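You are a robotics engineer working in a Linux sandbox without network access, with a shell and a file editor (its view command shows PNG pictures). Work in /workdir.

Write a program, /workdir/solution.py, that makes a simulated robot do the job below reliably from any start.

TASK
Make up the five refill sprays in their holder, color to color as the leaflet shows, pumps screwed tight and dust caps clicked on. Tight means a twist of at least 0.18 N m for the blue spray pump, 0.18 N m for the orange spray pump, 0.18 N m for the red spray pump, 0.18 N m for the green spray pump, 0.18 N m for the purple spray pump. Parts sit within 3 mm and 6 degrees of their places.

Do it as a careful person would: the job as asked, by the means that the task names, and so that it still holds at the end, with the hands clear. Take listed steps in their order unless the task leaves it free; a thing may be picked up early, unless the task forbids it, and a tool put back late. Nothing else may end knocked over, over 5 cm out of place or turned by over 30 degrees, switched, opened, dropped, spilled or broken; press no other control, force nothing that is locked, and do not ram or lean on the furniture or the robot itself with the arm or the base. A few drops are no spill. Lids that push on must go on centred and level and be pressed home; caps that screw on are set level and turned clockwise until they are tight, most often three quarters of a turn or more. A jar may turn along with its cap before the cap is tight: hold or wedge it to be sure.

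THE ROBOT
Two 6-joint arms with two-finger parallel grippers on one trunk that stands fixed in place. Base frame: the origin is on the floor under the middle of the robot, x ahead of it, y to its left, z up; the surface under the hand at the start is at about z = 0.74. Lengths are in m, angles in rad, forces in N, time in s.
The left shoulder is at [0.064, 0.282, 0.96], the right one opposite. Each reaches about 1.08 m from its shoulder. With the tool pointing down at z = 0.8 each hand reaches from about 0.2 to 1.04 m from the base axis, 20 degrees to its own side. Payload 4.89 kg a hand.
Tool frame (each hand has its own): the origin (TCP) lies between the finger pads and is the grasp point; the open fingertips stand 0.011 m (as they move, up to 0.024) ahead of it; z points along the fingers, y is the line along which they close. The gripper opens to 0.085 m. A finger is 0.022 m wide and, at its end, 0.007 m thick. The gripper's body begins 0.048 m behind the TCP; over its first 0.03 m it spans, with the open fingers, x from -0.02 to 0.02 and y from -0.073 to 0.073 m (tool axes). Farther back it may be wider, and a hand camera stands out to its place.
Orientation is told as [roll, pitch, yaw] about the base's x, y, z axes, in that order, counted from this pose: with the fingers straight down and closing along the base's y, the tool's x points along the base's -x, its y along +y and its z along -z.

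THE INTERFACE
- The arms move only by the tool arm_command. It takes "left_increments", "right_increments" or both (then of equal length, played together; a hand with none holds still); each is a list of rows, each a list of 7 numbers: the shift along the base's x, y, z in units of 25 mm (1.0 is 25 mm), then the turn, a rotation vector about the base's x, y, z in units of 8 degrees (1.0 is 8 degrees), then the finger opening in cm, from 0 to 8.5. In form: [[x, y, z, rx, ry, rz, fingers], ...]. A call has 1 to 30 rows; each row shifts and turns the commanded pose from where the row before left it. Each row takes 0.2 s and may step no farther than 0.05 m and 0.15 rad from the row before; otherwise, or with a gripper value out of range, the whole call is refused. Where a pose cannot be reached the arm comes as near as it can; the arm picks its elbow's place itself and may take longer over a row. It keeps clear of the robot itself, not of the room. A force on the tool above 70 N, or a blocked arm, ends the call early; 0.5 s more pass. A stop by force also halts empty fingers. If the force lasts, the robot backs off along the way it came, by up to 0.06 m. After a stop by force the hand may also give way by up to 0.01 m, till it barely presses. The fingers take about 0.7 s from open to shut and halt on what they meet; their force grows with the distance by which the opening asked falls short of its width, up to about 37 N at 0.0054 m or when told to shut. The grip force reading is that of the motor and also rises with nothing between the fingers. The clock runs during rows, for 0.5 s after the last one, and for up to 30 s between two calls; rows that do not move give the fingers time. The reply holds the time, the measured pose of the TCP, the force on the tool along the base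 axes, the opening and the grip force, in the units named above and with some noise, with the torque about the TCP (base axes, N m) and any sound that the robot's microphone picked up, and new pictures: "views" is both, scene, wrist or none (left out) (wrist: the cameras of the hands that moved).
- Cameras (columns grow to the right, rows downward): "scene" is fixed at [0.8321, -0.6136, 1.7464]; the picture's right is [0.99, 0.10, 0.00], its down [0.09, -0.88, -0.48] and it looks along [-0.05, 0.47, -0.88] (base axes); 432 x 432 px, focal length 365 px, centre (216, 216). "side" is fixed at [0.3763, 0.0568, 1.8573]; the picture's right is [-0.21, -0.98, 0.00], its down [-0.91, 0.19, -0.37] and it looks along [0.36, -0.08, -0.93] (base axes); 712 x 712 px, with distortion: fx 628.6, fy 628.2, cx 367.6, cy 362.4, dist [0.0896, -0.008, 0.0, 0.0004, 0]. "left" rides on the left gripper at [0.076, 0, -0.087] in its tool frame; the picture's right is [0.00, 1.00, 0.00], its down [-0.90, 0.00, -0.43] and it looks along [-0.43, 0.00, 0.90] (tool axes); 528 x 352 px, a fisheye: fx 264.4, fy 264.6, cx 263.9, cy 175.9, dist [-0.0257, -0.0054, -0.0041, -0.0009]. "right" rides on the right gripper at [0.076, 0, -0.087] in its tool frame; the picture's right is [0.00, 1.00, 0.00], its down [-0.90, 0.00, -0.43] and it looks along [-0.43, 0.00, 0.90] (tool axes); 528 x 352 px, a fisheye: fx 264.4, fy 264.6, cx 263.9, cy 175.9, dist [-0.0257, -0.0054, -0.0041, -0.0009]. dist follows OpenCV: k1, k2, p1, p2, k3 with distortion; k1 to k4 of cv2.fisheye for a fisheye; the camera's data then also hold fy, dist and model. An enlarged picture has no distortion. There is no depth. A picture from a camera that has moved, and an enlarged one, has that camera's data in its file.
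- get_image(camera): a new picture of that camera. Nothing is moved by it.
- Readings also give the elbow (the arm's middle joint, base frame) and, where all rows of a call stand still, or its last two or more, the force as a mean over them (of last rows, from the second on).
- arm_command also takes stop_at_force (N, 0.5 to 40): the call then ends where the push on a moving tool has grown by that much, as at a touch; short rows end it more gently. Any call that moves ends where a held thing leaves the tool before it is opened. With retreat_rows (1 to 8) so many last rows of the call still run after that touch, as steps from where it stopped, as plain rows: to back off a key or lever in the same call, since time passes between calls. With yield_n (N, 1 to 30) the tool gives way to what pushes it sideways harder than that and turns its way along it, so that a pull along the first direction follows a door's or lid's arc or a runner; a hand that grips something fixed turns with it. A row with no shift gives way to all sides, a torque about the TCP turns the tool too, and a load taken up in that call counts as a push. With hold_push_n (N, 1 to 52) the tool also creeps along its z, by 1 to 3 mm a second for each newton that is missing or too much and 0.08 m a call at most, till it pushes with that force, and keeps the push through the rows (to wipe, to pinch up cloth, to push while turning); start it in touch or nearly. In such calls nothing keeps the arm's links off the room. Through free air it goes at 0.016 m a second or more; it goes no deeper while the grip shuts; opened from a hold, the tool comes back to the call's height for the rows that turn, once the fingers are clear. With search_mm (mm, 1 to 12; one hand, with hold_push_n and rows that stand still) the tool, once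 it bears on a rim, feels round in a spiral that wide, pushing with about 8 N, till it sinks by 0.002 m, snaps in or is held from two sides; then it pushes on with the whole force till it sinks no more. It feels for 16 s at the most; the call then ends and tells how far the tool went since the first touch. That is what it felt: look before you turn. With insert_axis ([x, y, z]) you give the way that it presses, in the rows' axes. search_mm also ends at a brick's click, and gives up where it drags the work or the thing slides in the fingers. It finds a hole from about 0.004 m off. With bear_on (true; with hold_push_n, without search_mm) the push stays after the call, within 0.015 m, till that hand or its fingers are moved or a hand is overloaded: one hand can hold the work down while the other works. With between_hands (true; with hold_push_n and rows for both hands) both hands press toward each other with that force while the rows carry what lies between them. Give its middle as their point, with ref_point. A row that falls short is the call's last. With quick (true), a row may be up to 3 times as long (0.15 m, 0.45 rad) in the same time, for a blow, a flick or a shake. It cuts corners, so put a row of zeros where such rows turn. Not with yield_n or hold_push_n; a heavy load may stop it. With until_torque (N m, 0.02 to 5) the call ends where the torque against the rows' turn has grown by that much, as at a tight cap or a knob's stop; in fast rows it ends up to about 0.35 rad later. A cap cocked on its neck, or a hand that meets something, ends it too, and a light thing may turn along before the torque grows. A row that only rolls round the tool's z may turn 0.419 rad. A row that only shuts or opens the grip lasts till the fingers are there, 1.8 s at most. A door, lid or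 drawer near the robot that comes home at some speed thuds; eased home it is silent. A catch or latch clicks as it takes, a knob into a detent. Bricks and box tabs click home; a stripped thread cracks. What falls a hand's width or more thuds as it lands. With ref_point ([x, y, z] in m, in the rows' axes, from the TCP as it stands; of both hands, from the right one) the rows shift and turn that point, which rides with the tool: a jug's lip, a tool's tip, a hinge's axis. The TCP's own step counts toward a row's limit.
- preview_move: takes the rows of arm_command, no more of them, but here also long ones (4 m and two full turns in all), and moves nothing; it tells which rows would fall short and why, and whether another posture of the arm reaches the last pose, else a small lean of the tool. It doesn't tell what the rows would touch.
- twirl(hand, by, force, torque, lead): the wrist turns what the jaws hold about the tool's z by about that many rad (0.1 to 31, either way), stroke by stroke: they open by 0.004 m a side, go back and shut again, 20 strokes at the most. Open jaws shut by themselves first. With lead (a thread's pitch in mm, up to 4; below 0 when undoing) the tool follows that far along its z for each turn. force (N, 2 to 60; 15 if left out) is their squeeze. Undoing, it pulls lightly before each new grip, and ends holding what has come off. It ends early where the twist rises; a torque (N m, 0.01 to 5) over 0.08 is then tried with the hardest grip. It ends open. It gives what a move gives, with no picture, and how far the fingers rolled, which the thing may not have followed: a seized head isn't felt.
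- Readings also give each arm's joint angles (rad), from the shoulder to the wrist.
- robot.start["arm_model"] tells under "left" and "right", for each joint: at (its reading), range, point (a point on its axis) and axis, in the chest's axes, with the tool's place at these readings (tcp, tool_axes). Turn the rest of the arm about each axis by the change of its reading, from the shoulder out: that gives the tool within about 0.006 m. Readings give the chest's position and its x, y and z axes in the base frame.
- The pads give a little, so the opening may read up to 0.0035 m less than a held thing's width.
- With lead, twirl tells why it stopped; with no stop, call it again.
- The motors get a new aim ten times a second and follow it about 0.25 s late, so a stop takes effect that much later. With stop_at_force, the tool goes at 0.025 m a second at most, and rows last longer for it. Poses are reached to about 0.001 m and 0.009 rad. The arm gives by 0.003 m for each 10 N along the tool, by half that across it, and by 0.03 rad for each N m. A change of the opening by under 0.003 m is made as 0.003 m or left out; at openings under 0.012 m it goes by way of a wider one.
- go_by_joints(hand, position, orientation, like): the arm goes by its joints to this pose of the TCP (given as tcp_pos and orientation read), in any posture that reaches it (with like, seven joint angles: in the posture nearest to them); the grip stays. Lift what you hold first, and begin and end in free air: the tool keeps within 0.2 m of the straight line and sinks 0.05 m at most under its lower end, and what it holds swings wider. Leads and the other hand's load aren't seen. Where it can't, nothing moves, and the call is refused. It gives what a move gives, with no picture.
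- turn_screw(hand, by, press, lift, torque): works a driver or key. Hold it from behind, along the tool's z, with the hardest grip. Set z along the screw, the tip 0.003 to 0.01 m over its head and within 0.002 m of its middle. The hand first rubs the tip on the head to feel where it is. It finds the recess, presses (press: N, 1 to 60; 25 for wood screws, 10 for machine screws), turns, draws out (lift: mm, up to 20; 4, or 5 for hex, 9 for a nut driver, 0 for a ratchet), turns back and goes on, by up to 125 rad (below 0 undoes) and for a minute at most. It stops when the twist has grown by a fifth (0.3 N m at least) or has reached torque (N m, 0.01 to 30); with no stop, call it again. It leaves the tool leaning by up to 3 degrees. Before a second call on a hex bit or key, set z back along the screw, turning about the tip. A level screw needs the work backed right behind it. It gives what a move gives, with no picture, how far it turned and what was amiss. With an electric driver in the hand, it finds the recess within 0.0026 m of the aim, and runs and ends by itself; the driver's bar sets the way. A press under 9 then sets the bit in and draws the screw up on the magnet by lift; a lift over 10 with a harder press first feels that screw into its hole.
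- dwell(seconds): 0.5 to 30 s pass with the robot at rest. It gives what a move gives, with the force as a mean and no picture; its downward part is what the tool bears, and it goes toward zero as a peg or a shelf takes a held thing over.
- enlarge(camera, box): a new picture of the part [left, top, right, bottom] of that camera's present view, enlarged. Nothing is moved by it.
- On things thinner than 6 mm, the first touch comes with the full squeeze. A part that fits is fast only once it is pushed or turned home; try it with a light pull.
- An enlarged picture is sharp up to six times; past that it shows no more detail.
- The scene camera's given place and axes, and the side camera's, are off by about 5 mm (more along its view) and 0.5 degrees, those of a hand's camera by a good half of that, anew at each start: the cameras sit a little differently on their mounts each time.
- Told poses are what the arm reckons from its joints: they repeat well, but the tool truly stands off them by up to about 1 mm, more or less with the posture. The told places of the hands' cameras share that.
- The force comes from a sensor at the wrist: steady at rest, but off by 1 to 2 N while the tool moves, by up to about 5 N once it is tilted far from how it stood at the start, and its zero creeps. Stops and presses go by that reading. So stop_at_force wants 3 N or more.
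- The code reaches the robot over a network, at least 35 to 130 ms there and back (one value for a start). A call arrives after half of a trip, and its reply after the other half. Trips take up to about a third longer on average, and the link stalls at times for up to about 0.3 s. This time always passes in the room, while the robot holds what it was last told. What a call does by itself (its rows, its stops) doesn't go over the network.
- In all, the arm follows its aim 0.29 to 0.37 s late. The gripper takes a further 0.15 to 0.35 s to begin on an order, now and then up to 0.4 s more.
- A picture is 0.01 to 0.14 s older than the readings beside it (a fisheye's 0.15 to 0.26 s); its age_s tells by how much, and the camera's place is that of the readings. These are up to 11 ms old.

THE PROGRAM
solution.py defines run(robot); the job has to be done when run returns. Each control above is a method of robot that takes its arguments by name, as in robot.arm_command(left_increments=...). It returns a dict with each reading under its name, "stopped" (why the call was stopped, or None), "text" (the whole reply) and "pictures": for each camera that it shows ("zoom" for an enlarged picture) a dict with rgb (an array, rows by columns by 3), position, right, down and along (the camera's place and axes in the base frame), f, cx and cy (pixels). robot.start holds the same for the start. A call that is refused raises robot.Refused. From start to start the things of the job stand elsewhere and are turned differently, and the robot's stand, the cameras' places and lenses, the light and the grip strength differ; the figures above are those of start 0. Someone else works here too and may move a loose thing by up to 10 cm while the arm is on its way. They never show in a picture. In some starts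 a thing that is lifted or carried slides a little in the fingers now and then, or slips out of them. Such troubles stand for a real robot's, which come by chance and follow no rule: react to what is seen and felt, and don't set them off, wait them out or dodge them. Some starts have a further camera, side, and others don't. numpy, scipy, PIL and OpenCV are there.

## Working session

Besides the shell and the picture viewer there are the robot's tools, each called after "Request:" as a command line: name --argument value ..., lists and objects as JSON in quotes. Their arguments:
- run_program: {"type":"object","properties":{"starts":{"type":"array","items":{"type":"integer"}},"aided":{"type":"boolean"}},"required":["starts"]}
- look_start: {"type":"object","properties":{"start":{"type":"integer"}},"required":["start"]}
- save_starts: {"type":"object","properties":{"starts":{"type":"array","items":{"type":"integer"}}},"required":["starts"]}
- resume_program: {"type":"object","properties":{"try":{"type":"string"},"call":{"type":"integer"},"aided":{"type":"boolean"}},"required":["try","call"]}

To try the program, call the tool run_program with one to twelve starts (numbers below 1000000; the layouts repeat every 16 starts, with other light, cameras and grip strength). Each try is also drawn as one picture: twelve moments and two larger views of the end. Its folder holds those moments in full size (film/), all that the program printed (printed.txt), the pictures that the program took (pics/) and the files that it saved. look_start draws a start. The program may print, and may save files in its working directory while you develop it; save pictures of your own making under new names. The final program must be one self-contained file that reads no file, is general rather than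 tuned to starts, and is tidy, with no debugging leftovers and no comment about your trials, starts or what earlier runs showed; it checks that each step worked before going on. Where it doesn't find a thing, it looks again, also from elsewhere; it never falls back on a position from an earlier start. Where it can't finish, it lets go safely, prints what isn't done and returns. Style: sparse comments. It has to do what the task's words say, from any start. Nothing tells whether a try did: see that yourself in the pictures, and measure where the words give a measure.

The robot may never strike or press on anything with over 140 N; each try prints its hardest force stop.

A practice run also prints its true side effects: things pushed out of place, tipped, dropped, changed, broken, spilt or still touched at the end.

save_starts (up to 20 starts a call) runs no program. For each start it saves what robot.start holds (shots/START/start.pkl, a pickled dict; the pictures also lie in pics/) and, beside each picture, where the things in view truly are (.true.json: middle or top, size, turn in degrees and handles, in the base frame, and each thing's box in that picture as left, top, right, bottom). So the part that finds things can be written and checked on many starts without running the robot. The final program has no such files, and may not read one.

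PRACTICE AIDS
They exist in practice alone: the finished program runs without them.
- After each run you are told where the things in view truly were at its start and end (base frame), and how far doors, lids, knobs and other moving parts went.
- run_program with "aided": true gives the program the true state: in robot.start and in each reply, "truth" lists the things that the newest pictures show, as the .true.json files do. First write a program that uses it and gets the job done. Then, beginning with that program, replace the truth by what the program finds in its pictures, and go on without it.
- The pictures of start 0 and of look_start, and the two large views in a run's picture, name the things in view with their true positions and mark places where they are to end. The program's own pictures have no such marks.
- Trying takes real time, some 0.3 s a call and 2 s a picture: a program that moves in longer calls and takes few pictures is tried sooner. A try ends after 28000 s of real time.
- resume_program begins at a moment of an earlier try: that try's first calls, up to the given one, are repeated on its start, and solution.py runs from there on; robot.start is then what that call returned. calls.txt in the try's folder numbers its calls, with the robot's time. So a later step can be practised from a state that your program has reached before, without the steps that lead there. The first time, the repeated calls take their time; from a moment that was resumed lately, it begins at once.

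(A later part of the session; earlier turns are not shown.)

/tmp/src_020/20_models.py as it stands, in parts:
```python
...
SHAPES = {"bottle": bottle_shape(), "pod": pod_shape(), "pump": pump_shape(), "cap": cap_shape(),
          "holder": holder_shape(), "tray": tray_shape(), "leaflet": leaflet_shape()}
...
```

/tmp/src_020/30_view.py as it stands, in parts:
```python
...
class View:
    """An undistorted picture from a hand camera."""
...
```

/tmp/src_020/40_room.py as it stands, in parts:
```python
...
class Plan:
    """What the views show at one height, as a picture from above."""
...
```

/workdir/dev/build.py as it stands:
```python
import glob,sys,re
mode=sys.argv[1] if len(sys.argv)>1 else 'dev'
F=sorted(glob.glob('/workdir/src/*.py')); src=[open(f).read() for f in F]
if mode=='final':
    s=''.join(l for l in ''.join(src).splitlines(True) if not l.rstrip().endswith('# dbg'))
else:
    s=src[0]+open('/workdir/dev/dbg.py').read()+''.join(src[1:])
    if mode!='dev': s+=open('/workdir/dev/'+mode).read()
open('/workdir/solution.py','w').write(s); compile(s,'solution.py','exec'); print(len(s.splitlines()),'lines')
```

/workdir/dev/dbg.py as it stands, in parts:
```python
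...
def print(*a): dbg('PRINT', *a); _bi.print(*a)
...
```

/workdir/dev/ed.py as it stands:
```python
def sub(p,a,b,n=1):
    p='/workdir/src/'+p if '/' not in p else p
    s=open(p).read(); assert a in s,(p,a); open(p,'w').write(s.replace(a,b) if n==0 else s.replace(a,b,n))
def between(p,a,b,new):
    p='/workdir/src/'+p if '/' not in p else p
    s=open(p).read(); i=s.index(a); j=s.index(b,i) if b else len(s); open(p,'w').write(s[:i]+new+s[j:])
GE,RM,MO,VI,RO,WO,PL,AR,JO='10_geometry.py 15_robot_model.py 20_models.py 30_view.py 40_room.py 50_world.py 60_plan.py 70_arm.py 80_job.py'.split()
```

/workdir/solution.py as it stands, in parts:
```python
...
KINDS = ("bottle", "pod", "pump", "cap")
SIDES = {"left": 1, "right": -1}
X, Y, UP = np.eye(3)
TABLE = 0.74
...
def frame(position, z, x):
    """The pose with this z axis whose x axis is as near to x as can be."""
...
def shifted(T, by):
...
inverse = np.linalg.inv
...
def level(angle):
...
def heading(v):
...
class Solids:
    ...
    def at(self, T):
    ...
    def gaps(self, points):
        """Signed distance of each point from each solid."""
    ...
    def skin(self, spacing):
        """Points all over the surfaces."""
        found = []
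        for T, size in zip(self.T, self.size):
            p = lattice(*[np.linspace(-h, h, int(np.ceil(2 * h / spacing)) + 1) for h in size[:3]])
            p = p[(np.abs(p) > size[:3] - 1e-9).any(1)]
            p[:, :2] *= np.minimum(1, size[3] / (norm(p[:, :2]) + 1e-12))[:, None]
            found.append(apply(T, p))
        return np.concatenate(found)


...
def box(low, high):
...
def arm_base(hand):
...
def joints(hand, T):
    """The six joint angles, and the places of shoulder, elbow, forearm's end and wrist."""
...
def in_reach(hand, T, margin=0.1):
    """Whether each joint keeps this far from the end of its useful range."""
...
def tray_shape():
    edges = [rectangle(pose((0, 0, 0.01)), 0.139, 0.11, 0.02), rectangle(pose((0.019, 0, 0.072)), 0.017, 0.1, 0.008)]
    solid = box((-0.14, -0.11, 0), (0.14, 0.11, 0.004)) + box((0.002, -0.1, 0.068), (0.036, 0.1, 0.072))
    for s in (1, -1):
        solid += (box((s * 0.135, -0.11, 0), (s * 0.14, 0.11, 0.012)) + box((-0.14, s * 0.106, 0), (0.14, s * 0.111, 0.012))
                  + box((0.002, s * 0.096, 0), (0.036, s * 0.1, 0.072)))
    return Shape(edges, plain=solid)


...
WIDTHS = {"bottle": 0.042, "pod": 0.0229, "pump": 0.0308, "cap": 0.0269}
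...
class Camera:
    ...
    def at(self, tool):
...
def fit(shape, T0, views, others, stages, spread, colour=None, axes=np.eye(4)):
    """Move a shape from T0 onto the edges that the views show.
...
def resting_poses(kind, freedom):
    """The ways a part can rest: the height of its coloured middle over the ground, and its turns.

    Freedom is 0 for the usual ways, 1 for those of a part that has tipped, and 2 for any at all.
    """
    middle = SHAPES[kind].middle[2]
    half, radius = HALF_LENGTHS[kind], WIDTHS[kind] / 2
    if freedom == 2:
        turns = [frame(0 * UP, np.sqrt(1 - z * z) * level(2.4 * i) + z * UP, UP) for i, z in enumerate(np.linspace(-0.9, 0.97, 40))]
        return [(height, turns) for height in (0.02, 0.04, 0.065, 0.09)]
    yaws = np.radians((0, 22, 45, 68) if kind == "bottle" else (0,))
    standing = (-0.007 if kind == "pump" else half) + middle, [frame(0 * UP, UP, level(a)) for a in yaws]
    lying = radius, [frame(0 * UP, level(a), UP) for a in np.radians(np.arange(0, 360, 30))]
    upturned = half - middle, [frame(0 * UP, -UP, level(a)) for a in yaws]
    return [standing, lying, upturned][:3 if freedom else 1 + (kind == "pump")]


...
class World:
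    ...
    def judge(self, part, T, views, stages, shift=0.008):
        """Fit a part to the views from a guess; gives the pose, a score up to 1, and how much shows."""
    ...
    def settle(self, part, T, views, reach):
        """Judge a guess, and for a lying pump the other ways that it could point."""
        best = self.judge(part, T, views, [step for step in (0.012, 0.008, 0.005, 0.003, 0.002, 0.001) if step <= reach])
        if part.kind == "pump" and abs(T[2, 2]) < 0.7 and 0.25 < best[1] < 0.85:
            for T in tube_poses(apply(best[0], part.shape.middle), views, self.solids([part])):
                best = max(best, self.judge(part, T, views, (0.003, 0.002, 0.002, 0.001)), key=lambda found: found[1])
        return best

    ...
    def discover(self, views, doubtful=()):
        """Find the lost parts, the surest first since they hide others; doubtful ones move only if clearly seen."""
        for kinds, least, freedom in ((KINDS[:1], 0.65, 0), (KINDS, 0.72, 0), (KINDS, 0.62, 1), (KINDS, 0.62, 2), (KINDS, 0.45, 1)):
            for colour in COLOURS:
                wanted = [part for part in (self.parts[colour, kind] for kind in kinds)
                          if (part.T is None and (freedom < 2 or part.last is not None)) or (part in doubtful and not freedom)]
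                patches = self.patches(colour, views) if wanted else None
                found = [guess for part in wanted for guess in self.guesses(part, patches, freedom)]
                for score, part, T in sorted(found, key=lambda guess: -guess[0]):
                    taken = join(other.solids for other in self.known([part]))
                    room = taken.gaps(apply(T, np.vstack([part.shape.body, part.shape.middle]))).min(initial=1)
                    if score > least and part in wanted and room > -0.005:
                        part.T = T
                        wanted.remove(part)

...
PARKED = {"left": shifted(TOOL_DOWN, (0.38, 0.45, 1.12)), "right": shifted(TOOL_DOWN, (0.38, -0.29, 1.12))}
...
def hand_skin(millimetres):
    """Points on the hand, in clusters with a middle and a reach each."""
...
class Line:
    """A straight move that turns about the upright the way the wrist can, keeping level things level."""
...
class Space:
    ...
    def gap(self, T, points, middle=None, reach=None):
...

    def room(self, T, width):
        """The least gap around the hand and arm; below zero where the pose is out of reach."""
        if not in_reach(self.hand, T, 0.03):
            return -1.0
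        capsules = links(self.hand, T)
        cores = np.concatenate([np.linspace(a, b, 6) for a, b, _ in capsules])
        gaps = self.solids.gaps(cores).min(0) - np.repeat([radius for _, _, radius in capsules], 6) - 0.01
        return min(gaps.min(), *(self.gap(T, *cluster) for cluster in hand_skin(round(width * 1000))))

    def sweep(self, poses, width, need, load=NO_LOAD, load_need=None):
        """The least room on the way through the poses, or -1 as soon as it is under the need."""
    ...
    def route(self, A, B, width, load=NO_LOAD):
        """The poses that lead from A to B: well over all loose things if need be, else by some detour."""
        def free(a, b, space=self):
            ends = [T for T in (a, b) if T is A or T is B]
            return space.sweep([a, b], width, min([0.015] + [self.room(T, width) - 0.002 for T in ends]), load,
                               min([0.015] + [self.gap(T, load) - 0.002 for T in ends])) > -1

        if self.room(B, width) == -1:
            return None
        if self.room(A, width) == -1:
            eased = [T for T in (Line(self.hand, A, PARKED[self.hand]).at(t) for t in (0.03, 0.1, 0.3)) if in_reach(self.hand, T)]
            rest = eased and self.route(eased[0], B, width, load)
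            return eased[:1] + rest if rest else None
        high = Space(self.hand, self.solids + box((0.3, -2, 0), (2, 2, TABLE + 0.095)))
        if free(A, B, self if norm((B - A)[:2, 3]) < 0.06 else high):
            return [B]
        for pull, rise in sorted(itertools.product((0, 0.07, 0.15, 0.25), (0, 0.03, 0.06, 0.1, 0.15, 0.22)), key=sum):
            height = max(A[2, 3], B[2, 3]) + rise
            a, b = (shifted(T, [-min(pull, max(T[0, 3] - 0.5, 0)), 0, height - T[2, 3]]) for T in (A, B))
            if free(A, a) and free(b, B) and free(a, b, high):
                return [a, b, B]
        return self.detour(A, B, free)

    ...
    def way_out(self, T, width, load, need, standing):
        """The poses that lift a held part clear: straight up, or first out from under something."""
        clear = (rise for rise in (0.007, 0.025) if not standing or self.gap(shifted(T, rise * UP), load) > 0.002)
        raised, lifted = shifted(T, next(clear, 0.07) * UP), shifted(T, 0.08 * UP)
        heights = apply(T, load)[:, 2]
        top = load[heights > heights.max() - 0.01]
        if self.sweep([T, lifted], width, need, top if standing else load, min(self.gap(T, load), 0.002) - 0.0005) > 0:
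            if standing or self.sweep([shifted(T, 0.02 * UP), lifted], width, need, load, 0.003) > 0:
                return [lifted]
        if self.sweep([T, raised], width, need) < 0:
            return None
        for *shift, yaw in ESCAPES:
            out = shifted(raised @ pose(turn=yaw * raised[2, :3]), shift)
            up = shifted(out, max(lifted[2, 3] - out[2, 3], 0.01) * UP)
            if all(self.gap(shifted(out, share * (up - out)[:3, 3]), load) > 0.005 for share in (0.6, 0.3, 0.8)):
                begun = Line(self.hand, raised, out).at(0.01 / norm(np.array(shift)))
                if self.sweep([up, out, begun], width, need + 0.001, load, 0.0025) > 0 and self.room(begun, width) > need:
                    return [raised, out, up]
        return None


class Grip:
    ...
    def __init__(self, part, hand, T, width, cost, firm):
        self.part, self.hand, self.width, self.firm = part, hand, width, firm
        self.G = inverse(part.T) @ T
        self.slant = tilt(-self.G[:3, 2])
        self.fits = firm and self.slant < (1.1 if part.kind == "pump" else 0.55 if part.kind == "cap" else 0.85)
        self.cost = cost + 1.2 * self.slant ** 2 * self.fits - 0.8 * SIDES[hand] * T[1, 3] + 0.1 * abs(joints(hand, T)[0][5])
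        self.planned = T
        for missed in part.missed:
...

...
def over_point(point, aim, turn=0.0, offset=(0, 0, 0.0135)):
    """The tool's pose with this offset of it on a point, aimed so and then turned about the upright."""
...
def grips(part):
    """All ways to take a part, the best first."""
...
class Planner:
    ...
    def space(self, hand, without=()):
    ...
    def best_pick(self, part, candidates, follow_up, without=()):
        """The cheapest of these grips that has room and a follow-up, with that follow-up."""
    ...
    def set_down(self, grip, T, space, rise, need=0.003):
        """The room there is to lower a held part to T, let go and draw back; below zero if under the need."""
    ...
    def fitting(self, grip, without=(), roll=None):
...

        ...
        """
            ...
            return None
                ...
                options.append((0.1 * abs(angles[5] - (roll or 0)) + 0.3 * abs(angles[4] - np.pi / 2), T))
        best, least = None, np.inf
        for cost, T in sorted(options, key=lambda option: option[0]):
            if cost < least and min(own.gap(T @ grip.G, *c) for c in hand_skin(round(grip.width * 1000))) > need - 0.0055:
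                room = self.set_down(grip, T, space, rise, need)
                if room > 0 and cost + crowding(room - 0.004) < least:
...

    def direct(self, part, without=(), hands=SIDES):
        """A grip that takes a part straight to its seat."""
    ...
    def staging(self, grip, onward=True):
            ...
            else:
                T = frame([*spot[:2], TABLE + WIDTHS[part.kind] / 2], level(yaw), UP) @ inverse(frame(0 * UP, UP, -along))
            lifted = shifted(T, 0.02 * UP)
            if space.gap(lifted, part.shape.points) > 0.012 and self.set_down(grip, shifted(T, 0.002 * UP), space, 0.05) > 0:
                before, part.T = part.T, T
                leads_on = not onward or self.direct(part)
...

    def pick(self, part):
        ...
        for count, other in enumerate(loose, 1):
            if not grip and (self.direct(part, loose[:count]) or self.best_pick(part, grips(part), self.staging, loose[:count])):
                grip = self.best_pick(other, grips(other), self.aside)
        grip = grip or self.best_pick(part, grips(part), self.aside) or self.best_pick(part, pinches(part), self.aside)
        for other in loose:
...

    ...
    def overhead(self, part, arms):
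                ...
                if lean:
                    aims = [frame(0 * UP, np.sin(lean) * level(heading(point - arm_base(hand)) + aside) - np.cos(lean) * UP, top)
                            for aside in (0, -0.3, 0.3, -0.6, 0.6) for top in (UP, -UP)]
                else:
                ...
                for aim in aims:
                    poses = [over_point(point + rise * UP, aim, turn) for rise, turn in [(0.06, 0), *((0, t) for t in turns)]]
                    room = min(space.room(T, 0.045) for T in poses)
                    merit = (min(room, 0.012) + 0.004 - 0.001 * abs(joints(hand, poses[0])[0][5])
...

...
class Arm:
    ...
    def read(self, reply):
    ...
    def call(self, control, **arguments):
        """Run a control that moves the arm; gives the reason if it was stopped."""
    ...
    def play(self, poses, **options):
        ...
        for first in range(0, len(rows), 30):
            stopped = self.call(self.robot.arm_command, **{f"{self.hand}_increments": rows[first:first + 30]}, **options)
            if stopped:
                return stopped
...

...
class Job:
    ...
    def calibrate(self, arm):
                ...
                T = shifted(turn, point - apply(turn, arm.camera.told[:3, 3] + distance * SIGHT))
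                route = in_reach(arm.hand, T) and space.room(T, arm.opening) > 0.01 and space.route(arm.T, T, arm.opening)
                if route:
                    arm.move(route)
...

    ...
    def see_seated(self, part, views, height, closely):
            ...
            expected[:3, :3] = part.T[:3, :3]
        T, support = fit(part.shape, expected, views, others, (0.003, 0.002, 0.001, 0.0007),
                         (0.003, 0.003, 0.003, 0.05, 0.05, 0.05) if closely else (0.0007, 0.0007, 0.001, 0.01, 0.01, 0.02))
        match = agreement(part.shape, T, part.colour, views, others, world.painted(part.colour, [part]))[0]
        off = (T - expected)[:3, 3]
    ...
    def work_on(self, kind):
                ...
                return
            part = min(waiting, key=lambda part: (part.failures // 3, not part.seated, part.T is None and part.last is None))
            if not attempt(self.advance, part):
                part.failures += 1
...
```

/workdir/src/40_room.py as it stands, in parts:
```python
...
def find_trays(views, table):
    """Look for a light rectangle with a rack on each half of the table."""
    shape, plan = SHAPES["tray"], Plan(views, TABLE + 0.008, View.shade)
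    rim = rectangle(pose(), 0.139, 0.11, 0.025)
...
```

```bash
cd /workdir/dev; export OMP_NUM_THREADS=1 OPENBLAS_NUM_THREADS=1; python - <<'E'
from ed import *
sub(MO,"""        solid += (box((s * 0.135, -0.11, 0), (s * 0.14, 0.11, 0.012)) + box((-0.14, s * 0.106, 0), (0.14, s * 0.111, 0.012))
""","""        solid += (box((s * 0.135, -0.11, 0), (s * 0.14, 0.11, 0.012))
                  + box((-0.14, s * 0.106, 0), (0.14, s * 0.111, 0.012))
""")
sub(WO,"""+ z * UP, UP) for i, z in enumerate(np.linspace(-0.9, 0.97, 40))]""","""+ z * UP, UP)
                 for i, z in enumerate(np.linspace(-0.9, 0.97, 40))]""")
sub(WO,"""        best = self.judge(part, T, views, [step for step in (0.012, 0.008, 0.005, 0.003, 0.002, 0.001) if step <= reach])
""","""        stages = [stage for stage in (0.012, 0.008, 0.005, 0.003, 0.002, 0.001) if stage <= reach]
        best = self.judge(part, T, views, stages)
""")
sub(WO,"""        for kinds, least, freedom in ((KINDS[:1], 0.65, 0), (KINDS, 0.72, 0), (KINDS, 0.62, 1), (KINDS, 0.62, 2), (KINDS, 0.45, 1)):
""","""        passes = (KINDS[:1], 0.65, 0), (KINDS, 0.72, 0), (KINDS, 0.62, 1), (KINDS, 0.62, 2), (KINDS, 0.45, 1)
        for kinds, least, freedom in passes:
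""")
sub(WO,"""part.last is not None)) or (part in doubtful and not freedom)]""","""part.last is not None))
                          or (part in doubtful and not freedom)]""")
sub(PL,"""            eased = [T for T in (Line(self.hand, A, PARKED[self.hand]).at(t) for t in (0.03, 0.1, 0.3)) if in_reach(self.hand, T)]
""","""            home = Line(self.hand, A, PARKED[self.hand])
            eased = [T for T in map(home.at, (0.03, 0.1, 0.3)) if in_reach(self.hand, T)]
""")
sub(PL,"""                if self.sweep([up, out, begun], width, need + 0.001, load, 0.0025) > 0 and self.room(begun, width) > need:
""","""                if self.sweep([up, out, begun], width, need + 0.001, load, 0.0025) > 0:
""")
sub(PL,"""        self.cost = cost + 1.2 * self.slant ** 2 * self.fits - 0.8 * SIDES[hand] * T[1, 3] + 0.1 * abs(joints(hand, T)[0][5])
""","""        self.cost = (cost + 1.2 * self.slant ** 2 * self.fits - 0.8 * SIDES[hand] * T[1, 3]
                     + 0.1 * abs(joints(hand, T)[0][5]))
""")
sub(PL,"""    found = []
    for z, lines, width, depth, cost, firm in holds:
        for hand, closing, lean in itertools.product(SIDES, lines, np.radians(np.arange(-60, 61, 7.5 if lying else 15))):
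""","""    leans, found = np.radians(np.arange(-60, 61, 7.5 if lying else 15)), []
    for z, lines, width, depth, cost, firm in holds:
        for hand, closing, lean in itertools.product(SIDES, lines, leans):
""")
sub(PL,"""        best, least = None, np.inf
        for cost, T in sorted(options, key=lambda option: option[0]):
            if cost < least and min(own.gap(T @ grip.G, *c) for c in hand_skin(round(grip.width * 1000))) > need - 0.0055:
""","""        best, least = None, np.inf
        for cost, T in sorted(options, key=lambda option: option[0]):
            if cost < least and own.hand_gap(T @ grip.G, grip.width) > need - 0.0055:
""")
sub(PL,"""    def room(self, T, width):
""","""    def hand_gap(self, T, width):
        return min(self.gap(T, *cluster) for cluster in hand_skin(round(width * 1000)))

    def room(self, T, width):
""")
sub(PL,"""        return min(gaps.min(), *(self.gap(T, *cluster) for cluster in hand_skin(round(width * 1000))))""","""        return min(gaps.min(), self.hand_gap(T, width))""")
sub(PL,"""                T = frame([*spot[:2], TABLE + WIDTHS[part.kind] / 2], level(yaw), UP) @ inverse(frame(0 * UP, UP, -along))
            lifted = shifted(T, 0.02 * UP)
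            if space.gap(lifted, part.shape.points) > 0.012 and self.set_down(grip, shifted(T, 0.002 * UP), space, 0.05) > 0:
""","""                T = (frame([*spot[:2], TABLE + WIDTHS[part.kind] / 2], level(yaw), UP)
                     @ inverse(frame(0 * UP, UP, -along)))
            if (space.gap(shifted(T, 0.02 * UP), part.shape.points) > 0.012
                    and self.set_down(grip, shifted(T, 0.002 * UP), space, 0.05) > 0):
""")
sub(PL,"""            if not grip and (self.direct(part, loose[:count]) or self.best_pick(part, grips(part), self.staging, loose[:count])):
""","""            if not grip and (self.direct(part, loose[:count])
                             or self.best_pick(part, grips(part), self.staging, loose[:count])):
""")
sub(PL,"""                    aims = [frame(0 * UP, np.sin(lean) * level(heading(point - arm_base(hand)) + aside) - np.cos(lean) * UP, top)
""","""                    away = heading(point - arm_base(hand))
                    aims = [frame(0 * UP, np.sin(lean) * level(away + aside) - np.cos(lean) * UP, top)
""")
sub(PL,"""                    poses = [over_point(point + rise * UP, aim, turn) for rise, turn in [(0.06, 0), *((0, t) for t in turns)]]
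""","""                    poses = [over_point(point + 0.06 * UP, aim), *(over_point(point, aim, turn) for turn in turns)]
""")
sub(AR,"""            stopped = self.call(self.robot.arm_command, **{f"{self.hand}_increments": rows[first:first + 30]}, **options)
""","""            increments = {f"{self.hand}_increments": rows[first:first + 30]}
            stopped = self.call(self.robot.arm_command, **increments, **options)
""")
sub(JO,"""                route = in_reach(arm.hand, T) and space.room(T, arm.opening) > 0.01 and space.route(arm.T, T, arm.opening)
""","""                route = (in_reach(arm.hand, T) and space.room(T, arm.opening) > 0.01
                         and space.route(arm.T, T, arm.opening))
""")
sub(JO,"""        T, support = fit(part.shape, expected, views, others, (0.003, 0.002, 0.001, 0.0007),
                         (0.003, 0.003, 0.003, 0.05, 0.05, 0.05) if closely else (0.0007, 0.0007, 0.001, 0.01, 0.01, 0.02))
""","""        spread = (0.003, 0.003, 0.003, 0.05, 0.05, 0.05) if closely else (0.0007, 0.0007, 0.001, 0.01, 0.01, 0.02)
        T, support = fit(part.shape, expected, views, others, (0.003, 0.002, 0.001, 0.0007), spread)
""")
sub(JO,"""            part = min(waiting, key=lambda part: (part.failures // 3, not part.seated, part.T is None and part.last is None))
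""","""            part = min(waiting, key=lambda part: (part.failures // 3, not part.seated, part.last is None))
""")
E
cd ..; python dev/build.py final; awk 'length>120{print FNR": "$0}' solution.py; python - <<'E'
import ast,collections,re
src=open('/workdir/solution.py').read(); t=ast.parse(src)
names=collections.Counter(re.findall(r'[A-Za-z_]\w*',src))
for n in ast.walk(t):
    if isinstance(n,(ast.FunctionDef,ast.ClassDef)) and names[n.name]<2 and not n.name.startswith('__'): print('unused def',n.name)
    if isinstance(n,ast.FunctionDef):
        st={m.id for m in ast.walk(n) if isinstance(m,ast.Name) and isinstance(m.ctx,ast.Store)}|{a.arg for a in n.args.args}
        ld={m.id for m in ast.walk(n) if isinstance(m,ast.Name) and isinstance(m.ctx,ast.Load)}
        u=st-ld-{'_','self'}
        if u: print('unused local',n.name,u)
for n in t.body:
    if isinstance(n,ast.Assign):
        for m in ast.walk(n):
            if isinstance(m,ast.Name) and isinstance(m.ctx,ast.Store) and names[m.id]<2: print('unused const',m.id)
at_s={m.attr for m in ast.walk(t) if isinstance(m,ast.Attribute) and isinstance(m.ctx,ast.Store)}
at_l={m.attr for m in ast.walk(t) if isinstance(m,ast.Attribute) and isinstance(m.ctx,ast.Load)}
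print('unused attrs',at_s-at_l)
E
```

```text
2148 lines
unused local find_trays {'shape'}
unused def run
unused attrs set()
```

```bash
cd /workdir/dev; export OMP_NUM_THREADS=1 OPENBLAS_NUM_THREADS=1; python - <<'E'
from ed import *
sub(RO,"""    shape, plan = SHAPES["tray"], Plan(views, TABLE + 0.008, View.shade)""","""    plan = Plan(views, TABLE + 0.008, View.shade)""")
E
cd ..; python dev/build.py x_drop.py
```

```text
2240 lines
```

Request:
run_program --starts '[1,3,4,5,6,7,8,9]'

```text
start 1: the program ran to its end; ended at 2167 s after 801 calls; force stops 0; side effects: none; picture: runs/021_start1/film.png
truly, at the start (base frame, m): bottle holder middle [0.742, 0.06, 0.76], turned -90.0 degrees; blue refill bottle middle [0.841, 0.145, 0.789], turned 113.0 degrees; blue refill pod middle [0.694, 0.39, 0.762], turned -90.0 degrees; orange refill bottle middle [0.698, 0.553, 0.789], turned -126.0 degrees; orange refill pod middle [0.559, 0.549, 0.758], turned 0.0 degrees; red refill bottle middle [0.642, -0.328, 0.793], turned 180.0 degrees; red refill pod middle [0.823, 0.37, 0.762], turned -160.0 degrees; green refill bottle middle [0.978, 0.428, 0.789], turned 86.0 degrees; green refill pod middle [0.698, -0.282, 0.762], turned -28.0 degrees; purple refill bottle middle [0.959, -0.212, 0.789], turned 24.0 degrees; purple refill pod middle [0.694, -0.22, 0.762], turned -90.0 degrees; blue spray pump middle [0.559, 0.174, 0.756], turned 106.0 degrees; blue dust cap middle [0.632, 0.444, 0.758], turned 71.0 degrees; orange spray pump middle [0.644, 0.102, 0.756], turned -87.0 degrees; orange dust cap middle [0.531, 0.13, 0.754], turned -83.0 degrees; red spray pump middle [0.774, 0.368, 0.759], turned 119.0 degrees
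truly, at the end (base frame, m): bottle holder middle [0.742, 0.06, 0.76], turned -90.0 degrees; blue refill bottle middle [0.75, 0.196, 0.799], turned 92.0 degrees; blue refill pod middle [0.751, 0.197, 0.838], turned -98.0 degrees; orange refill bottle middle [0.75, 0.128, 0.799], turned -88.0 degrees; orange refill pod middle [0.75, 0.128, 0.838], turned 111.0 degrees; red refill bottle middle [0.75, 0.06, 0.799], turned -89.0 degrees; red refill pod middle [0.75, 0.06, 0.838], turned 179.0 degrees; green refill bottle middle [0.75, -0.008, 0.799], turned 0.0 degrees; green refill pod middle [0.75, -0.008, 0.838], turned -6.0 degrees; purple refill bottle middle [0.75, -0.076, 0.799], turned 0.0 degrees; purple refill pod middle [0.739, -0.134, 0.75], turned -27.0 degrees; blue spray pump middle [0.75, 0.196, 0.829], turned -13.0 degrees; blue dust cap middle [0.75, 0.196, 0.874], turned 56.0 degrees; orange spray pump middle [0.75, 0.128, 0.829], turned -79.0 degrees; orange dust cap middle [0.75, 0.128, 0.874], turned -28.0 degrees; red spray pump middle [0.75, 0.06, 0.829], turned 155.0 degrees
practice drop of the purple bottle
practice drop of the orange pod
practice drop of the purple pod
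practice drop of the blue pump
practice drop of the orange cap
All five sprays are made up.

start 3: the program ran to its end; ended at 2168 s after 784 calls; force stops 0; side effects: none; picture: runs/021_start3/film.png
truly, at the start (base frame, m): bottle holder middle [0.787, -0.045, 0.76], turned -90.0 degrees; blue refill bottle middle [0.872, 0.304, 0.793], turned -142.0 degrees; blue refill pod middle [0.744, 0.29, 0.762], turned -90.0 degrees; orange refill bottle middle [0.886, 0.146, 0.789], turned 8.0 degrees; orange refill pod middle [0.915, 0.029, 0.758], turned 140.0 degrees; red refill bottle middle [0.987, -0.345, 0.789], turned -30.0 degrees; red refill pod middle [0.596, 0.449, 0.758], turned -156.0 degrees; green refill bottle middle [1.004, 0.333, 0.789], turned -11.0 degrees; green refill pod middle [0.744, -0.42, 0.762], turned -90.0 degrees; purple refill bottle middle [0.887, -0.197, 0.789], turned 106.0 degrees; purple refill pod middle [0.744, -0.32, 0.762], turned -90.0 degrees; blue spray pump middle [0.732, 0.226, 0.76], turned 117.0 degrees; blue dust cap middle [0.872, 0.081, 0.754], turned 164.0 degrees; orange spray pump middle [0.628, 0.082, 0.756], turned 99.0 degrees; orange dust cap middle [0.606, 0.172, 0.754], turned 132.0 degrees; red spray pump middle [0.81, 0.29, 0.805], turned -90.0 degrees
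truly, at the end (base frame, m): bottle holder middle [0.787, -0.046, 0.76], turned -90.0 degrees; blue refill bottle middle [0.794, 0.09, 0.799], turned -178.0 degrees; blue refill pod middle [0.793, 0.09, 0.838], turned -104.0 degrees; orange refill bottle middle [0.794, 0.022, 0.799], turned -88.0 degrees; orange refill pod middle [0.795, 0.023, 0.838], turned 141.0 degrees; red refill bottle middle [0.795, -0.045, 0.799], turned 2.0 degrees; red refill pod middle [0.794, -0.046, 0.838], turned 159.0 degrees; green refill bottle middle [0.795, -0.114, 0.799], turned -88.0 degrees; green refill pod middle [0.794, -0.114, 0.838], turned -70.0 degrees; purple refill bottle middle [0.795, -0.182, 0.799], turned -88.0 degrees; purple refill pod middle [0.795, -0.182, 0.838], turned -81.0 degrees; blue spray pump middle [0.794, 0.09, 0.829], turned 63.0 degrees; blue dust cap middle [0.794, 0.09, 0.874], turned 164.0 degrees; orange spray pump middle [0.794, 0.022, 0.829], turned 168.0 degrees; orange dust cap middle [0.794, 0.022, 0.874], turned 126.0 degrees; red spray pump middle [0.795, -0.045, 0.829], turned -131.0 degrees
practice drop of the red bottle
the right arm did not arrive: stopped in row 8 (right hand): the force on the tool changed by as much as was asked
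practice drop of the purple bottle
practice drop of the green pod
practice drop of the green pump
All five sprays are made up.

start 4: the program ran to its end; ended at 2786 s after 1109 calls; force stops 0; side effects: none; picture: runs/021_start4/film.png
truly, at the start (base frame, m): bottle holder middle [0.742, -0.09, 0.76], turned -90.0 degrees; blue refill bottle middle [1.012, 0.225, 0.789], turned -70.0 degrees; blue refill pod middle [0.694, 0.24, 0.762], turned -90.0 degrees; orange refill bottle middle [0.828, 0.296, 0.793], turned -137.0 degrees; orange refill pod middle [0.842, -0.017, 0.758], turned 46.0 degrees; red refill bottle middle [0.711, -0.562, 0.789], turned 175.0 degrees; red refill pod middle [0.71, 0.41, 0.758], turned 180.0 degrees; green refill bottle middle [0.511, 0.051, 0.789], turned 132.0 degrees; green refill pod middle [0.711, -0.478, 0.762], turned -89.0 degrees; purple refill bottle middle [0.569, -0.231, 0.789], turned 28.0 degrees; purple refill pod middle [0.734, -0.439, 0.762], turned 4.0 degrees; blue spray pump middle [0.656, 0.373, 0.755], turned 122.0 degrees; blue dust cap middle [0.841, 0.069, 0.754], turned 129.0 degrees; orange spray pump middle [0.76, 0.138, 0.805], turned -134.0 degrees; orange dust cap middle [0.765, 0.405, 0.754], turned -152.0 degrees; red spray pump middle [0.787, 0.231, 0.76], turned -88.0 degrees
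truly, at the end (base frame, m): bottle holder middle [0.742, -0.09, 0.76], turned -90.0 degrees; blue refill bottle middle [0.75, 0.046, 0.799], turned 92.0 degrees; blue refill pod middle [0.751, 0.046, 0.838], turned -111.0 degrees; orange refill bottle middle [0.75, -0.022, 0.799], turned -90.0 degrees; orange refill pod middle [0.75, -0.021, 0.838], turned 40.0 degrees; red refill bottle middle [0.75, -0.089, 0.799], turned -89.0 degrees; red refill pod middle [0.75, -0.09, 0.838], turned 135.0 degrees; green refill bottle middle [0.751, -0.157, 0.799], turned -179.0 degrees; green refill pod middle [0.751, -0.157, 0.838], turned -59.0 degrees; purple refill bottle middle [0.75, -0.226, 0.799], turned 91.0 degrees; purple refill pod middle [0.75, -0.226, 0.838], turned 19.0 degrees; blue spray pump middle [0.75, 0.046, 0.829], turned 82.0 degrees; blue dust cap middle [0.75, 0.046, 0.874], turned 64.0 degrees; orange spray pump middle [0.75, -0.022, 0.829], turned -160.0 degrees; orange dust cap middle [0.75, -0.022, 0.874], turned -179.0 degrees; red spray pump middle [0.75, -0.089, 0.829], turned 46.0 degrees
practice drop of the blue bottle
the left arm did not arrive: stopped in row 5 (left hand): the force on the tool changed by as much as was asked
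practice drop of the red pump
practice drop of the blue cap
the left arm did not arrive: it fell short
the right arm did not arrive: it fell short
practice drop of the green cap
the right arm did not arrive: stopped in row 6 (right hand): the arm was blocked (forearm on something outside)
the left arm did not arrive: it fell short
the right arm did not arrive: it fell short
the left arm did not arrive: it fell short
the right arm did not arrive: it fell short
the left arm did not arrive: it fell short
the right arm did not arrive: stopped in row 2 (right hand): the arm was blocked (forearm on something outside)
the right arm did not arrive: stopped in row 8 (right hand): the arm was blocked (forearm on something outside)
All five sprays are made up.

start 5: the program ran to its end; ended at 1857 s after 667 calls; force stops 0; side effects: none; picture: runs/021_start5/film.png
truly, at the start (base frame, m): bottle holder middle [0.742, -0.13, 0.76], turned -27.0 degrees; blue refill bottle middle [0.864, 0.18, 0.793], turned 11.0 degrees; blue refill pod middle [0.744, 0.24, 0.762], turned -90.0 degrees; orange refill bottle middle [0.811, 0.424, 0.789], turned -99.0 degrees; orange refill pod middle [0.714, 0.036, 0.758], turned -96.0 degrees; red refill bottle middle [0.907, -0.56, 0.789], turned 44.0 degrees; red refill pod middle [0.91, 0.063, 0.758], turned 111.0 degrees; green refill bottle middle [1.013, 0.189, 0.789], turned 148.0 degrees; green refill pod middle [0.745, -0.436, 0.762], turned 127.0 degrees; purple refill bottle middle [0.624, -0.394, 0.789], turned -1.0 degrees; purple refill pod middle [0.744, -0.37, 0.762], turned -90.0 degrees; blue spray pump middle [0.715, 0.383, 0.754], turned 61.0 degrees; blue dust cap middle [1.029, 0.321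, 0.754], turned -149.0 degrees; orange spray pump middle [0.717, 0.116, 0.767], turned 68.0 degrees; orange dust cap middle [0.83, 0.081, 0.754], turned -149.0 degrees; red spray pump middle [0.823, 0.273, 0.759], turned 165.0 degrees
truly, at the end (base frame, m): bottle holder middle [0.742, -0.13, 0.76], turned -27.0 degrees; blue refill bottle middle [0.624, -0.06, 0.799], turned -27.0 degrees; blue refill pod middle [0.624, -0.061, 0.838], turned -110.0 degrees; orange refill bottle middle [0.686, -0.092, 0.799], turned -116.0 degrees; orange refill pod middle [0.685, -0.092, 0.838], turned -102.0 degrees; red refill bottle middle [0.746, -0.122, 0.799], turned 62.0 degrees; red refill pod middle [0.747, -0.122, 0.838], turned 97.0 degrees; green refill bottle middle [0.806, -0.154, 0.799], turned 153.0 degrees; green refill pod middle [0.806, -0.153, 0.838], turned 162.0 degrees; purple refill bottle middle [0.867, -0.185, 0.799], turned -28.0 degrees; purple refill pod middle [0.867, -0.186, 0.838], turned -72.0 degrees; blue spray pump middle [0.624, -0.06, 0.829], turned 35.0 degrees; blue dust cap middle [0.624, -0.06, 0.874], turned 175.0 degrees; orange spray pump middle [0.686, -0.092, 0.829], turned 66.0 degrees; orange dust cap middle [0.686, -0.092, 0.874], turned -166.0 degrees; red spray pump middle [0.746, -0.122, 0.829], turned 49.0 degrees
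practice drop of the green pod
All five sprays are made up.

start 6: the program ran to its end; ended at 2202 s after 820 calls; force stops 0; side effects: none; picture: runs/021_start6/film.png
truly, at the start (base frame, m): bottle holder middle [0.795, 0.042, 0.76], turned -92.0 degrees; blue refill bottle middle [0.553, 0.127, 0.789], turned -173.0 degrees; blue refill pod middle [0.744, 0.39, 0.762], turned -90.0 degrees; orange refill bottle middle [0.95, 0.591, 0.789], turned -30.0 degrees; orange refill pod middle [0.656, 0.089, 0.758], turned 77.0 degrees; red refill bottle middle [0.901, -0.223, 0.793], turned -111.0 degrees; red refill pod middle [0.909, 0.454, 0.762], turned 174.0 degrees; green refill bottle middle [0.869, 0.363, 0.793], turned 121.0 degrees; green refill pod middle [0.744, -0.32, 0.762], turned -90.0 degrees; purple refill bottle middle [0.645, -0.024, 0.789], turned -35.0 degrees; purple refill pod middle [0.744, -0.22, 0.762], turned -90.0 degrees; blue spray pump middle [0.702, 0.219, 0.756], turned -97.0 degrees; blue dust cap middle [1.02, 0.378, 0.754], turned 46.0 degrees; orange spray pump middle [0.695, 0.423, 0.759], turned -85.0 degrees; orange dust cap middle [0.536, 0.25, 0.754], turned -37.0 degrees; red spray pump middle [0.81, 0.39, 0.805], turned -90.0 degrees
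truly, at the end (base frame, m): bottle holder middle [0.795, 0.042, 0.76], turned -91.0 degrees; blue refill bottle middle [0.807, 0.178, 0.799], turned 180.0 degrees; blue refill pod middle [0.807, 0.178, 0.838], turned -110.0 degrees; orange refill bottle middle [0.805, 0.11, 0.799], turned 0.0 degrees; orange refill pod middle [0.805, 0.11, 0.838], turned 75.0 degrees; red refill bottle middle [0.804, 0.042, 0.799], turned 0.0 degrees; red refill pod middle [0.804, 0.042, 0.838], turned 152.0 degrees; green refill bottle middle [0.802, -0.026, 0.799], turned -1.0 degrees; green refill pod middle [0.803, -0.026, 0.838], turned -56.0 degrees; purple refill bottle middle [0.8, -0.094, 0.799], turned 180.0 degrees; purple refill pod middle [0.8, -0.094, 0.838], turned -83.0 degrees; blue spray pump middle [0.807, 0.178, 0.829], turned -164.0 degrees; blue dust cap middle [0.807, 0.178, 0.874], turned -91.0 degrees; orange spray pump middle [0.805, 0.11, 0.829], turned -88.0 degrees; orange dust cap middle [0.805, 0.11, 0.874], turned -44.0 degrees; red spray pump middle [0.804, 0.042, 0.829], turned -151.0 degrees
practice drop of the green bottle
the purple bottle did not go in
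the part has slipped out of the right hand
practice drop of the orange pod
practice drop of the green pod
practice drop of the blue pump
practice drop of the blue cap
All five sprays are made up.

start 7: the program ran to its end; ended at 2257 s after 844 calls; force stops 0; side effects: none; picture: runs/021_start7/film.png
truly, at the start (base frame, m): bottle holder middle [0.742, -0.04, 0.76], turned -90.0 degrees; blue refill bottle middle [0.969, 0.307, 0.789], turned 59.0 degrees; blue refill pod middle [0.694, 0.29, 0.762], turned -90.0 degrees; orange refill bottle middle [0.834, 0.304, 0.793], turned -113.0 degrees; orange refill pod middle [0.599, -0.027, 0.758], turned 84.0 degrees; red refill bottle middle [0.483, -0.303, 0.789], turned -85.0 degrees; red refill pod middle [0.657, 0.039, 0.758], turned -94.0 degrees; green refill bottle middle [0.847, 0.078, 0.789], turned 0.0 degrees; green refill pod middle [0.694, -0.42, 0.762], turned -90.0 degrees; purple refill bottle middle [0.824, -0.445, 0.793], turned 30.0 degrees; purple refill pod middle [0.694, -0.32, 0.762], turned -90.0 degrees; blue spray pump middle [0.576, 0.272, 0.756], turned 163.0 degrees; blue dust cap middle [0.558, 0.043, 0.754], turned -72.0 degrees; orange spray pump middle [0.503, 0.148, 0.755], turned 43.0 degrees; orange dust cap middle [0.7, 0.444, 0.754], turned 14.0 degrees; red spray pump middle [0.705, 0.246, 0.759], turned 144.0 degrees
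truly, at the end (base frame, m): bottle holder middle [0.742, -0.04, 0.76], turned -90.0 degrees; blue refill bottle middle [0.75, 0.096, 0.799], turned 90.0 degrees; blue refill pod middle [0.75, 0.096, 0.838], turned -102.0 degrees; orange refill bottle middle [0.75, 0.028, 0.799], turned -89.0 degrees; orange refill pod middle [0.75, 0.028, 0.838], turned 69.0 degrees; red refill bottle middle [0.75, -0.04, 0.799], turned 1.0 degrees; red refill pod middle [0.751, -0.039, 0.838], turned 170.0 degrees; green refill bottle middle [0.749, -0.108, 0.799], turned -90.0 degrees; green refill pod middle [0.749, -0.108, 0.838], turned -61.0 degrees; purple refill bottle middle [0.75, -0.176, 0.799], turned 92.0 degrees; purple refill pod middle [0.75, -0.175, 0.838], turned -75.0 degrees; blue spray pump middle [0.75, 0.096, 0.829], turned -106.0 degrees; blue dust cap middle [0.75, 0.096, 0.874], turned -5.0 degrees; orange spray pump middle [0.75, 0.028, 0.829], turned 120.0 degrees; orange dust cap middle [0.75, 0.028, 0.874], turned -23.0 degrees; red spray pump middle [0.75, -0.04, 0.829], turned 165.0 degrees
practice drop of the orange bottle
the orange pod is not where it was
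practice drop of the red pod
practice drop of the green pod
the right arm did not arrive: stopped in row 5 (right hand): the force on the tool changed by as much as was asked
the right arm did not arrive: stopped in row 5 (right hand): the force on the tool changed by as much as was asked
practice drop of the blue cap
the right arm did not arrive: it fell short
All five sprays are made up.

start 8: the program ran to its end; ended at 1962 s after 736 calls; force stops 0; side effects: none; picture: runs/021_start8/film.png
truly, at the start (base frame, m): bottle holder middle [0.742, 0.11, 0.76], turned -90.0 degrees; blue refill bottle middle [0.646, 0.22, 0.789], turned -153.0 degrees; blue refill pod middle [0.694, 0.44, 0.762], turned -90.0 degrees; orange refill bottle middle [1.038, 0.492, 0.789], turned -27.0 degrees; orange refill pod middle [0.737, 0.598, 0.758], turned -59.0 degrees; red refill bottle middle [0.844, -0.057, 0.789], turned -44.0 degrees; red refill pod middle [0.824, 0.364, 0.762], turned 176.0 degrees; green refill bottle middle [0.668, 0.602, 0.789], turned -156.0 degrees; green refill pod middle [0.694, -0.27, 0.762], turned -90.0 degrees; purple refill bottle middle [0.957, -0.174, 0.789], turned -130.0 degrees; purple refill pod middle [0.694, -0.17, 0.762], turned -90.0 degrees; blue spray pump middle [0.653, 0.289, 0.754], turned -144.0 degrees; blue dust cap middle [0.538, 0.194, 0.754], turned 113.0 degrees; orange spray pump middle [0.893, 0.469, 0.756], turned 9.0 degrees; orange dust cap middle [0.576, 0.398, 0.754], turned -133.0 degrees; red spray pump middle [0.76, 0.44, 0.805], turned -90.0 degrees
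truly, at the end (base frame, m): bottle holder middle [0.742, 0.11, 0.76], turned -90.0 degrees; blue refill bottle middle [0.75, 0.246, 0.799], turned -179.0 degrees; blue refill pod middle [0.75, 0.247, 0.838], turned -114.0 degrees; orange refill bottle middle [0.75, 0.178, 0.799], turned -90.0 degrees; orange refill pod middle [0.75, 0.179, 0.838], turned -87.0 degrees; red refill bottle middle [0.75, 0.11, 0.799], turned 2.0 degrees; red refill pod middle [0.75, 0.11, 0.838], turned 154.0 degrees; green refill bottle middle [0.75, 0.042, 0.799], turned -179.0 degrees; green refill pod middle [0.75, 0.042, 0.838], turned -70.0 degrees; purple refill bottle middle [0.75, -0.026, 0.799], turned -89.0 degrees; purple refill pod middle [0.75, -0.026, 0.838], turned -79.0 degrees; blue spray pump middle [0.75, 0.246, 0.829], turned -7.0 degrees; blue dust cap middle [0.75, 0.246, 0.874], turned 140.0 degrees; orange spray pump middle [0.75, 0.178, 0.829], turned -100.0 degrees; orange dust cap middle [0.75, 0.178, 0.874], turned -148.0 degrees; red spray pump middle [0.75, 0.11, 0.829], turned -153.0 degrees
practice drop of the green bottle
practice drop of the orange pump
All five sprays are made up.

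start 9: the program ran to its end; ended at 3252 s after 1182 calls; force stops 0; side effects: none; picture: runs/021_start9/film.png
truly, at the start (base frame, m): bottle holder middle [0.795, -0.065, 0.76], turned -90.0 degrees; blue refill bottle middle [0.878, 0.259, 0.793], turned -113.0 degrees; blue refill pod middle [0.744, 0.29, 0.762], turned -90.0 degrees; orange refill bottle middle [0.725, 0.497, 0.789], turned -39.0 degrees; orange refill pod middle [0.622, 0.058, 0.758], turned 153.0 degrees; red refill bottle middle [0.977, -0.42, 0.789], turned 81.0 degrees; red refill pod middle [0.879, 0.499, 0.758], turned -5.0 degrees; green refill bottle middle [0.682, 0.294, 0.793], turned -173.0 degrees; green refill pod middle [0.758, -0.388, 0.762], turned -97.0 degrees; purple refill bottle middle [0.682, -0.138, 0.789], turned 154.0 degrees; purple refill pod middle [0.744, -0.32, 0.762], turned -90.0 degrees; blue spray pump middle [0.939, 0.38, 0.756], turned -47.0 degrees; blue dust cap middle [0.703, 0.117, 0.754], turned 139.0 degrees; orange spray pump middle [0.553, 0.079, 0.756], turned 18.0 degrees; orange dust cap middle [0.985, 0.296, 0.754], turned 103.0 degrees; red spray pump middle [0.834, 0.346, 0.76], turned 1.0 degrees
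truly, at the end (base frame, m): bottle holder middle [0.794, -0.065, 0.76], turned -90.0 degrees; blue refill bottle middle [0.802, 0.072, 0.799], turned -180.0 degrees; blue refill pod middle [0.801, 0.071, 0.838], turned -112.0 degrees; orange refill bottle middle [0.801, 0.003, 0.799], turned 0.0 degrees; orange refill pod middle [0.801, 0.003, 0.838], turned 150.0 degrees; red refill bottle middle [0.803, -0.066, 0.799], turned 180.0 degrees; red refill pod middle [0.802, -0.065, 0.838], turned -43.0 degrees; green refill bottle middle [0.801, -0.132, 0.799], turned -90.0 degrees; green refill pod middle [0.801, -0.133, 0.838], turned -81.0 degrees; purple refill bottle middle [0.801, -0.202, 0.799], turned 90.0 degrees; purple refill pod middle [0.801, -0.202, 0.838], turned -84.0 degrees; blue spray pump middle [0.802, 0.072, 0.829], turned -168.0 degrees; blue dust cap middle [0.802, 0.072, 0.874], turned 158.0 degrees; orange spray pump middle [0.801, 0.003, 0.829], turned 170.0 degrees; orange dust cap middle [0.801, 0.003, 0.874], turned 88.0 degrees; red spray pump middle [0.803, -0.066, 0.829], turned 153.0 degrees
practice drop of the blue bottle
the holder is not where it was
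practice drop of the red pump
the part has slipped out of the right hand
practice drop of the blue cap
practice drop of the red cap
the red cap was not found
the holder is not where it was
the holder is not where it was
the holder is not where it was
All five sprays are made up.
```

```bash
cd /workdir; grep -n -A32 "PRACTICE DROP purple pod" runs/021_start1/dbg.txt | cut -c1-220
```

```text
132:[331 666s] PRACTICE DROP purple pod [ 0.741 -0.099  0.892]
133-[332 668s] PRINT practice drop of the purple pod
134-[335 674s] ===== purple pod 1
135-[339 681s] holder [0.316 0.29  0.039] [ 0.  0. -0.] 0.947 True
136-[339 681s] bottle [ 0.141  0.083 -0.015] 0.894
137-[339 681s] check purple pod [ 0.509  0.016 -0.531] 1.287 0.472 0.670
138-[339 681s] ===== blue pump 0
139-[344 695s]    part blue pump [0.56  0.174 0.755] axis [-0.28  0.96 -0.  ] 0.875
140-[344 695s] grip blue pump left aside False slant 52.716 width 0.031 1
141-[347 703s] follow blue pump [-0.135  0.077  0.209] 0.895 0.994
142-[349 706s] follow blue pump [ 0.082 -0.255 -0.183] 0.908 1.987
143-[352 714s] PRACTICE DROP blue pump [0.6   0.18  0.938]
144-[353 715s]   reply l [0.6035, 0.2013, 0.9652] F [0.3, 0.7, 0.3] w 0.043 {'heard': 'thud'}
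145-[353 715s] PRINT practice drop of the blue pump
146-[356 722s] ===== blue pump 1
147-[362 732s]    part blue pump [0.52  0.264 0.755] axis [0.99 0.15 0.  ] 0.879
148-[368 746s]    part blue pump [0.519 0.264 0.755] axis [ 0.99  0.15 -0.01] 0.914
149-[368 746s] grip blue pump left aside False slant 45.295 width 0.031 1
150-[372 756s] follow blue pump [-0.197 -0.111  0.25 ] 0.898 0.996
151-[374 760s] follow blue pump [-0.128  0.036  0.104] 0.914 1.992
152-[378 770s] inhand blue pump loose [-1.57 -0.02 -0.42] 1.4deg final [-1.57 -0.02 -0.42] 1.4deg slid 1.46 0.663
153-[379 770s] holder [-0.211  0.139 -0.115] [-0.  0.  0.] 0.800 False
154-[379 770s] bottle [-0.391 -0.101 -0.006] 0.834
155-[381 772s] inhand blue pump loose [0.19 0.02 0.13] 0.1deg final [0.19 0.01 0.11] 0.1deg slid 0.29 0.669
156-[381 772s] bottle [0.177 0.101 0.005] 0.589
157-[385 779s] down blue pump short by [-0.1  0.4 67.2]
158-[386 788s]   reply l [0.7364, 0.1997, 0.8687] F [1.5, -0.6, 0.4] w 0.030 {'stopped': 'stopped in row 2 (left hand): it sank and bears again, or is held from two sides', 'the left tool went since the first touch': '[-
159-[387 790s] searched blue pump short by [-0.311 -0.344 -0.202]
160-[390 794s] check blue pump [-0.032  0.006  0.613] 0.105 0.782 0.920
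161-[390 794s] ===== blue pump 1
162-[393 798s] holder [-0.247 -0.197  0.175] [0.    0.    0.005] 0.898 True
163-[393 798s] bottle [ 1.019 -0.223 -0.002] 0.908
164-[399 839s]   reply l [0.7508, 0.1964, 0.8702] F [0.4, 0.4, -0.1] w 0.046 {'fingers rolled': '6.301', 'strokes': '4'}
```

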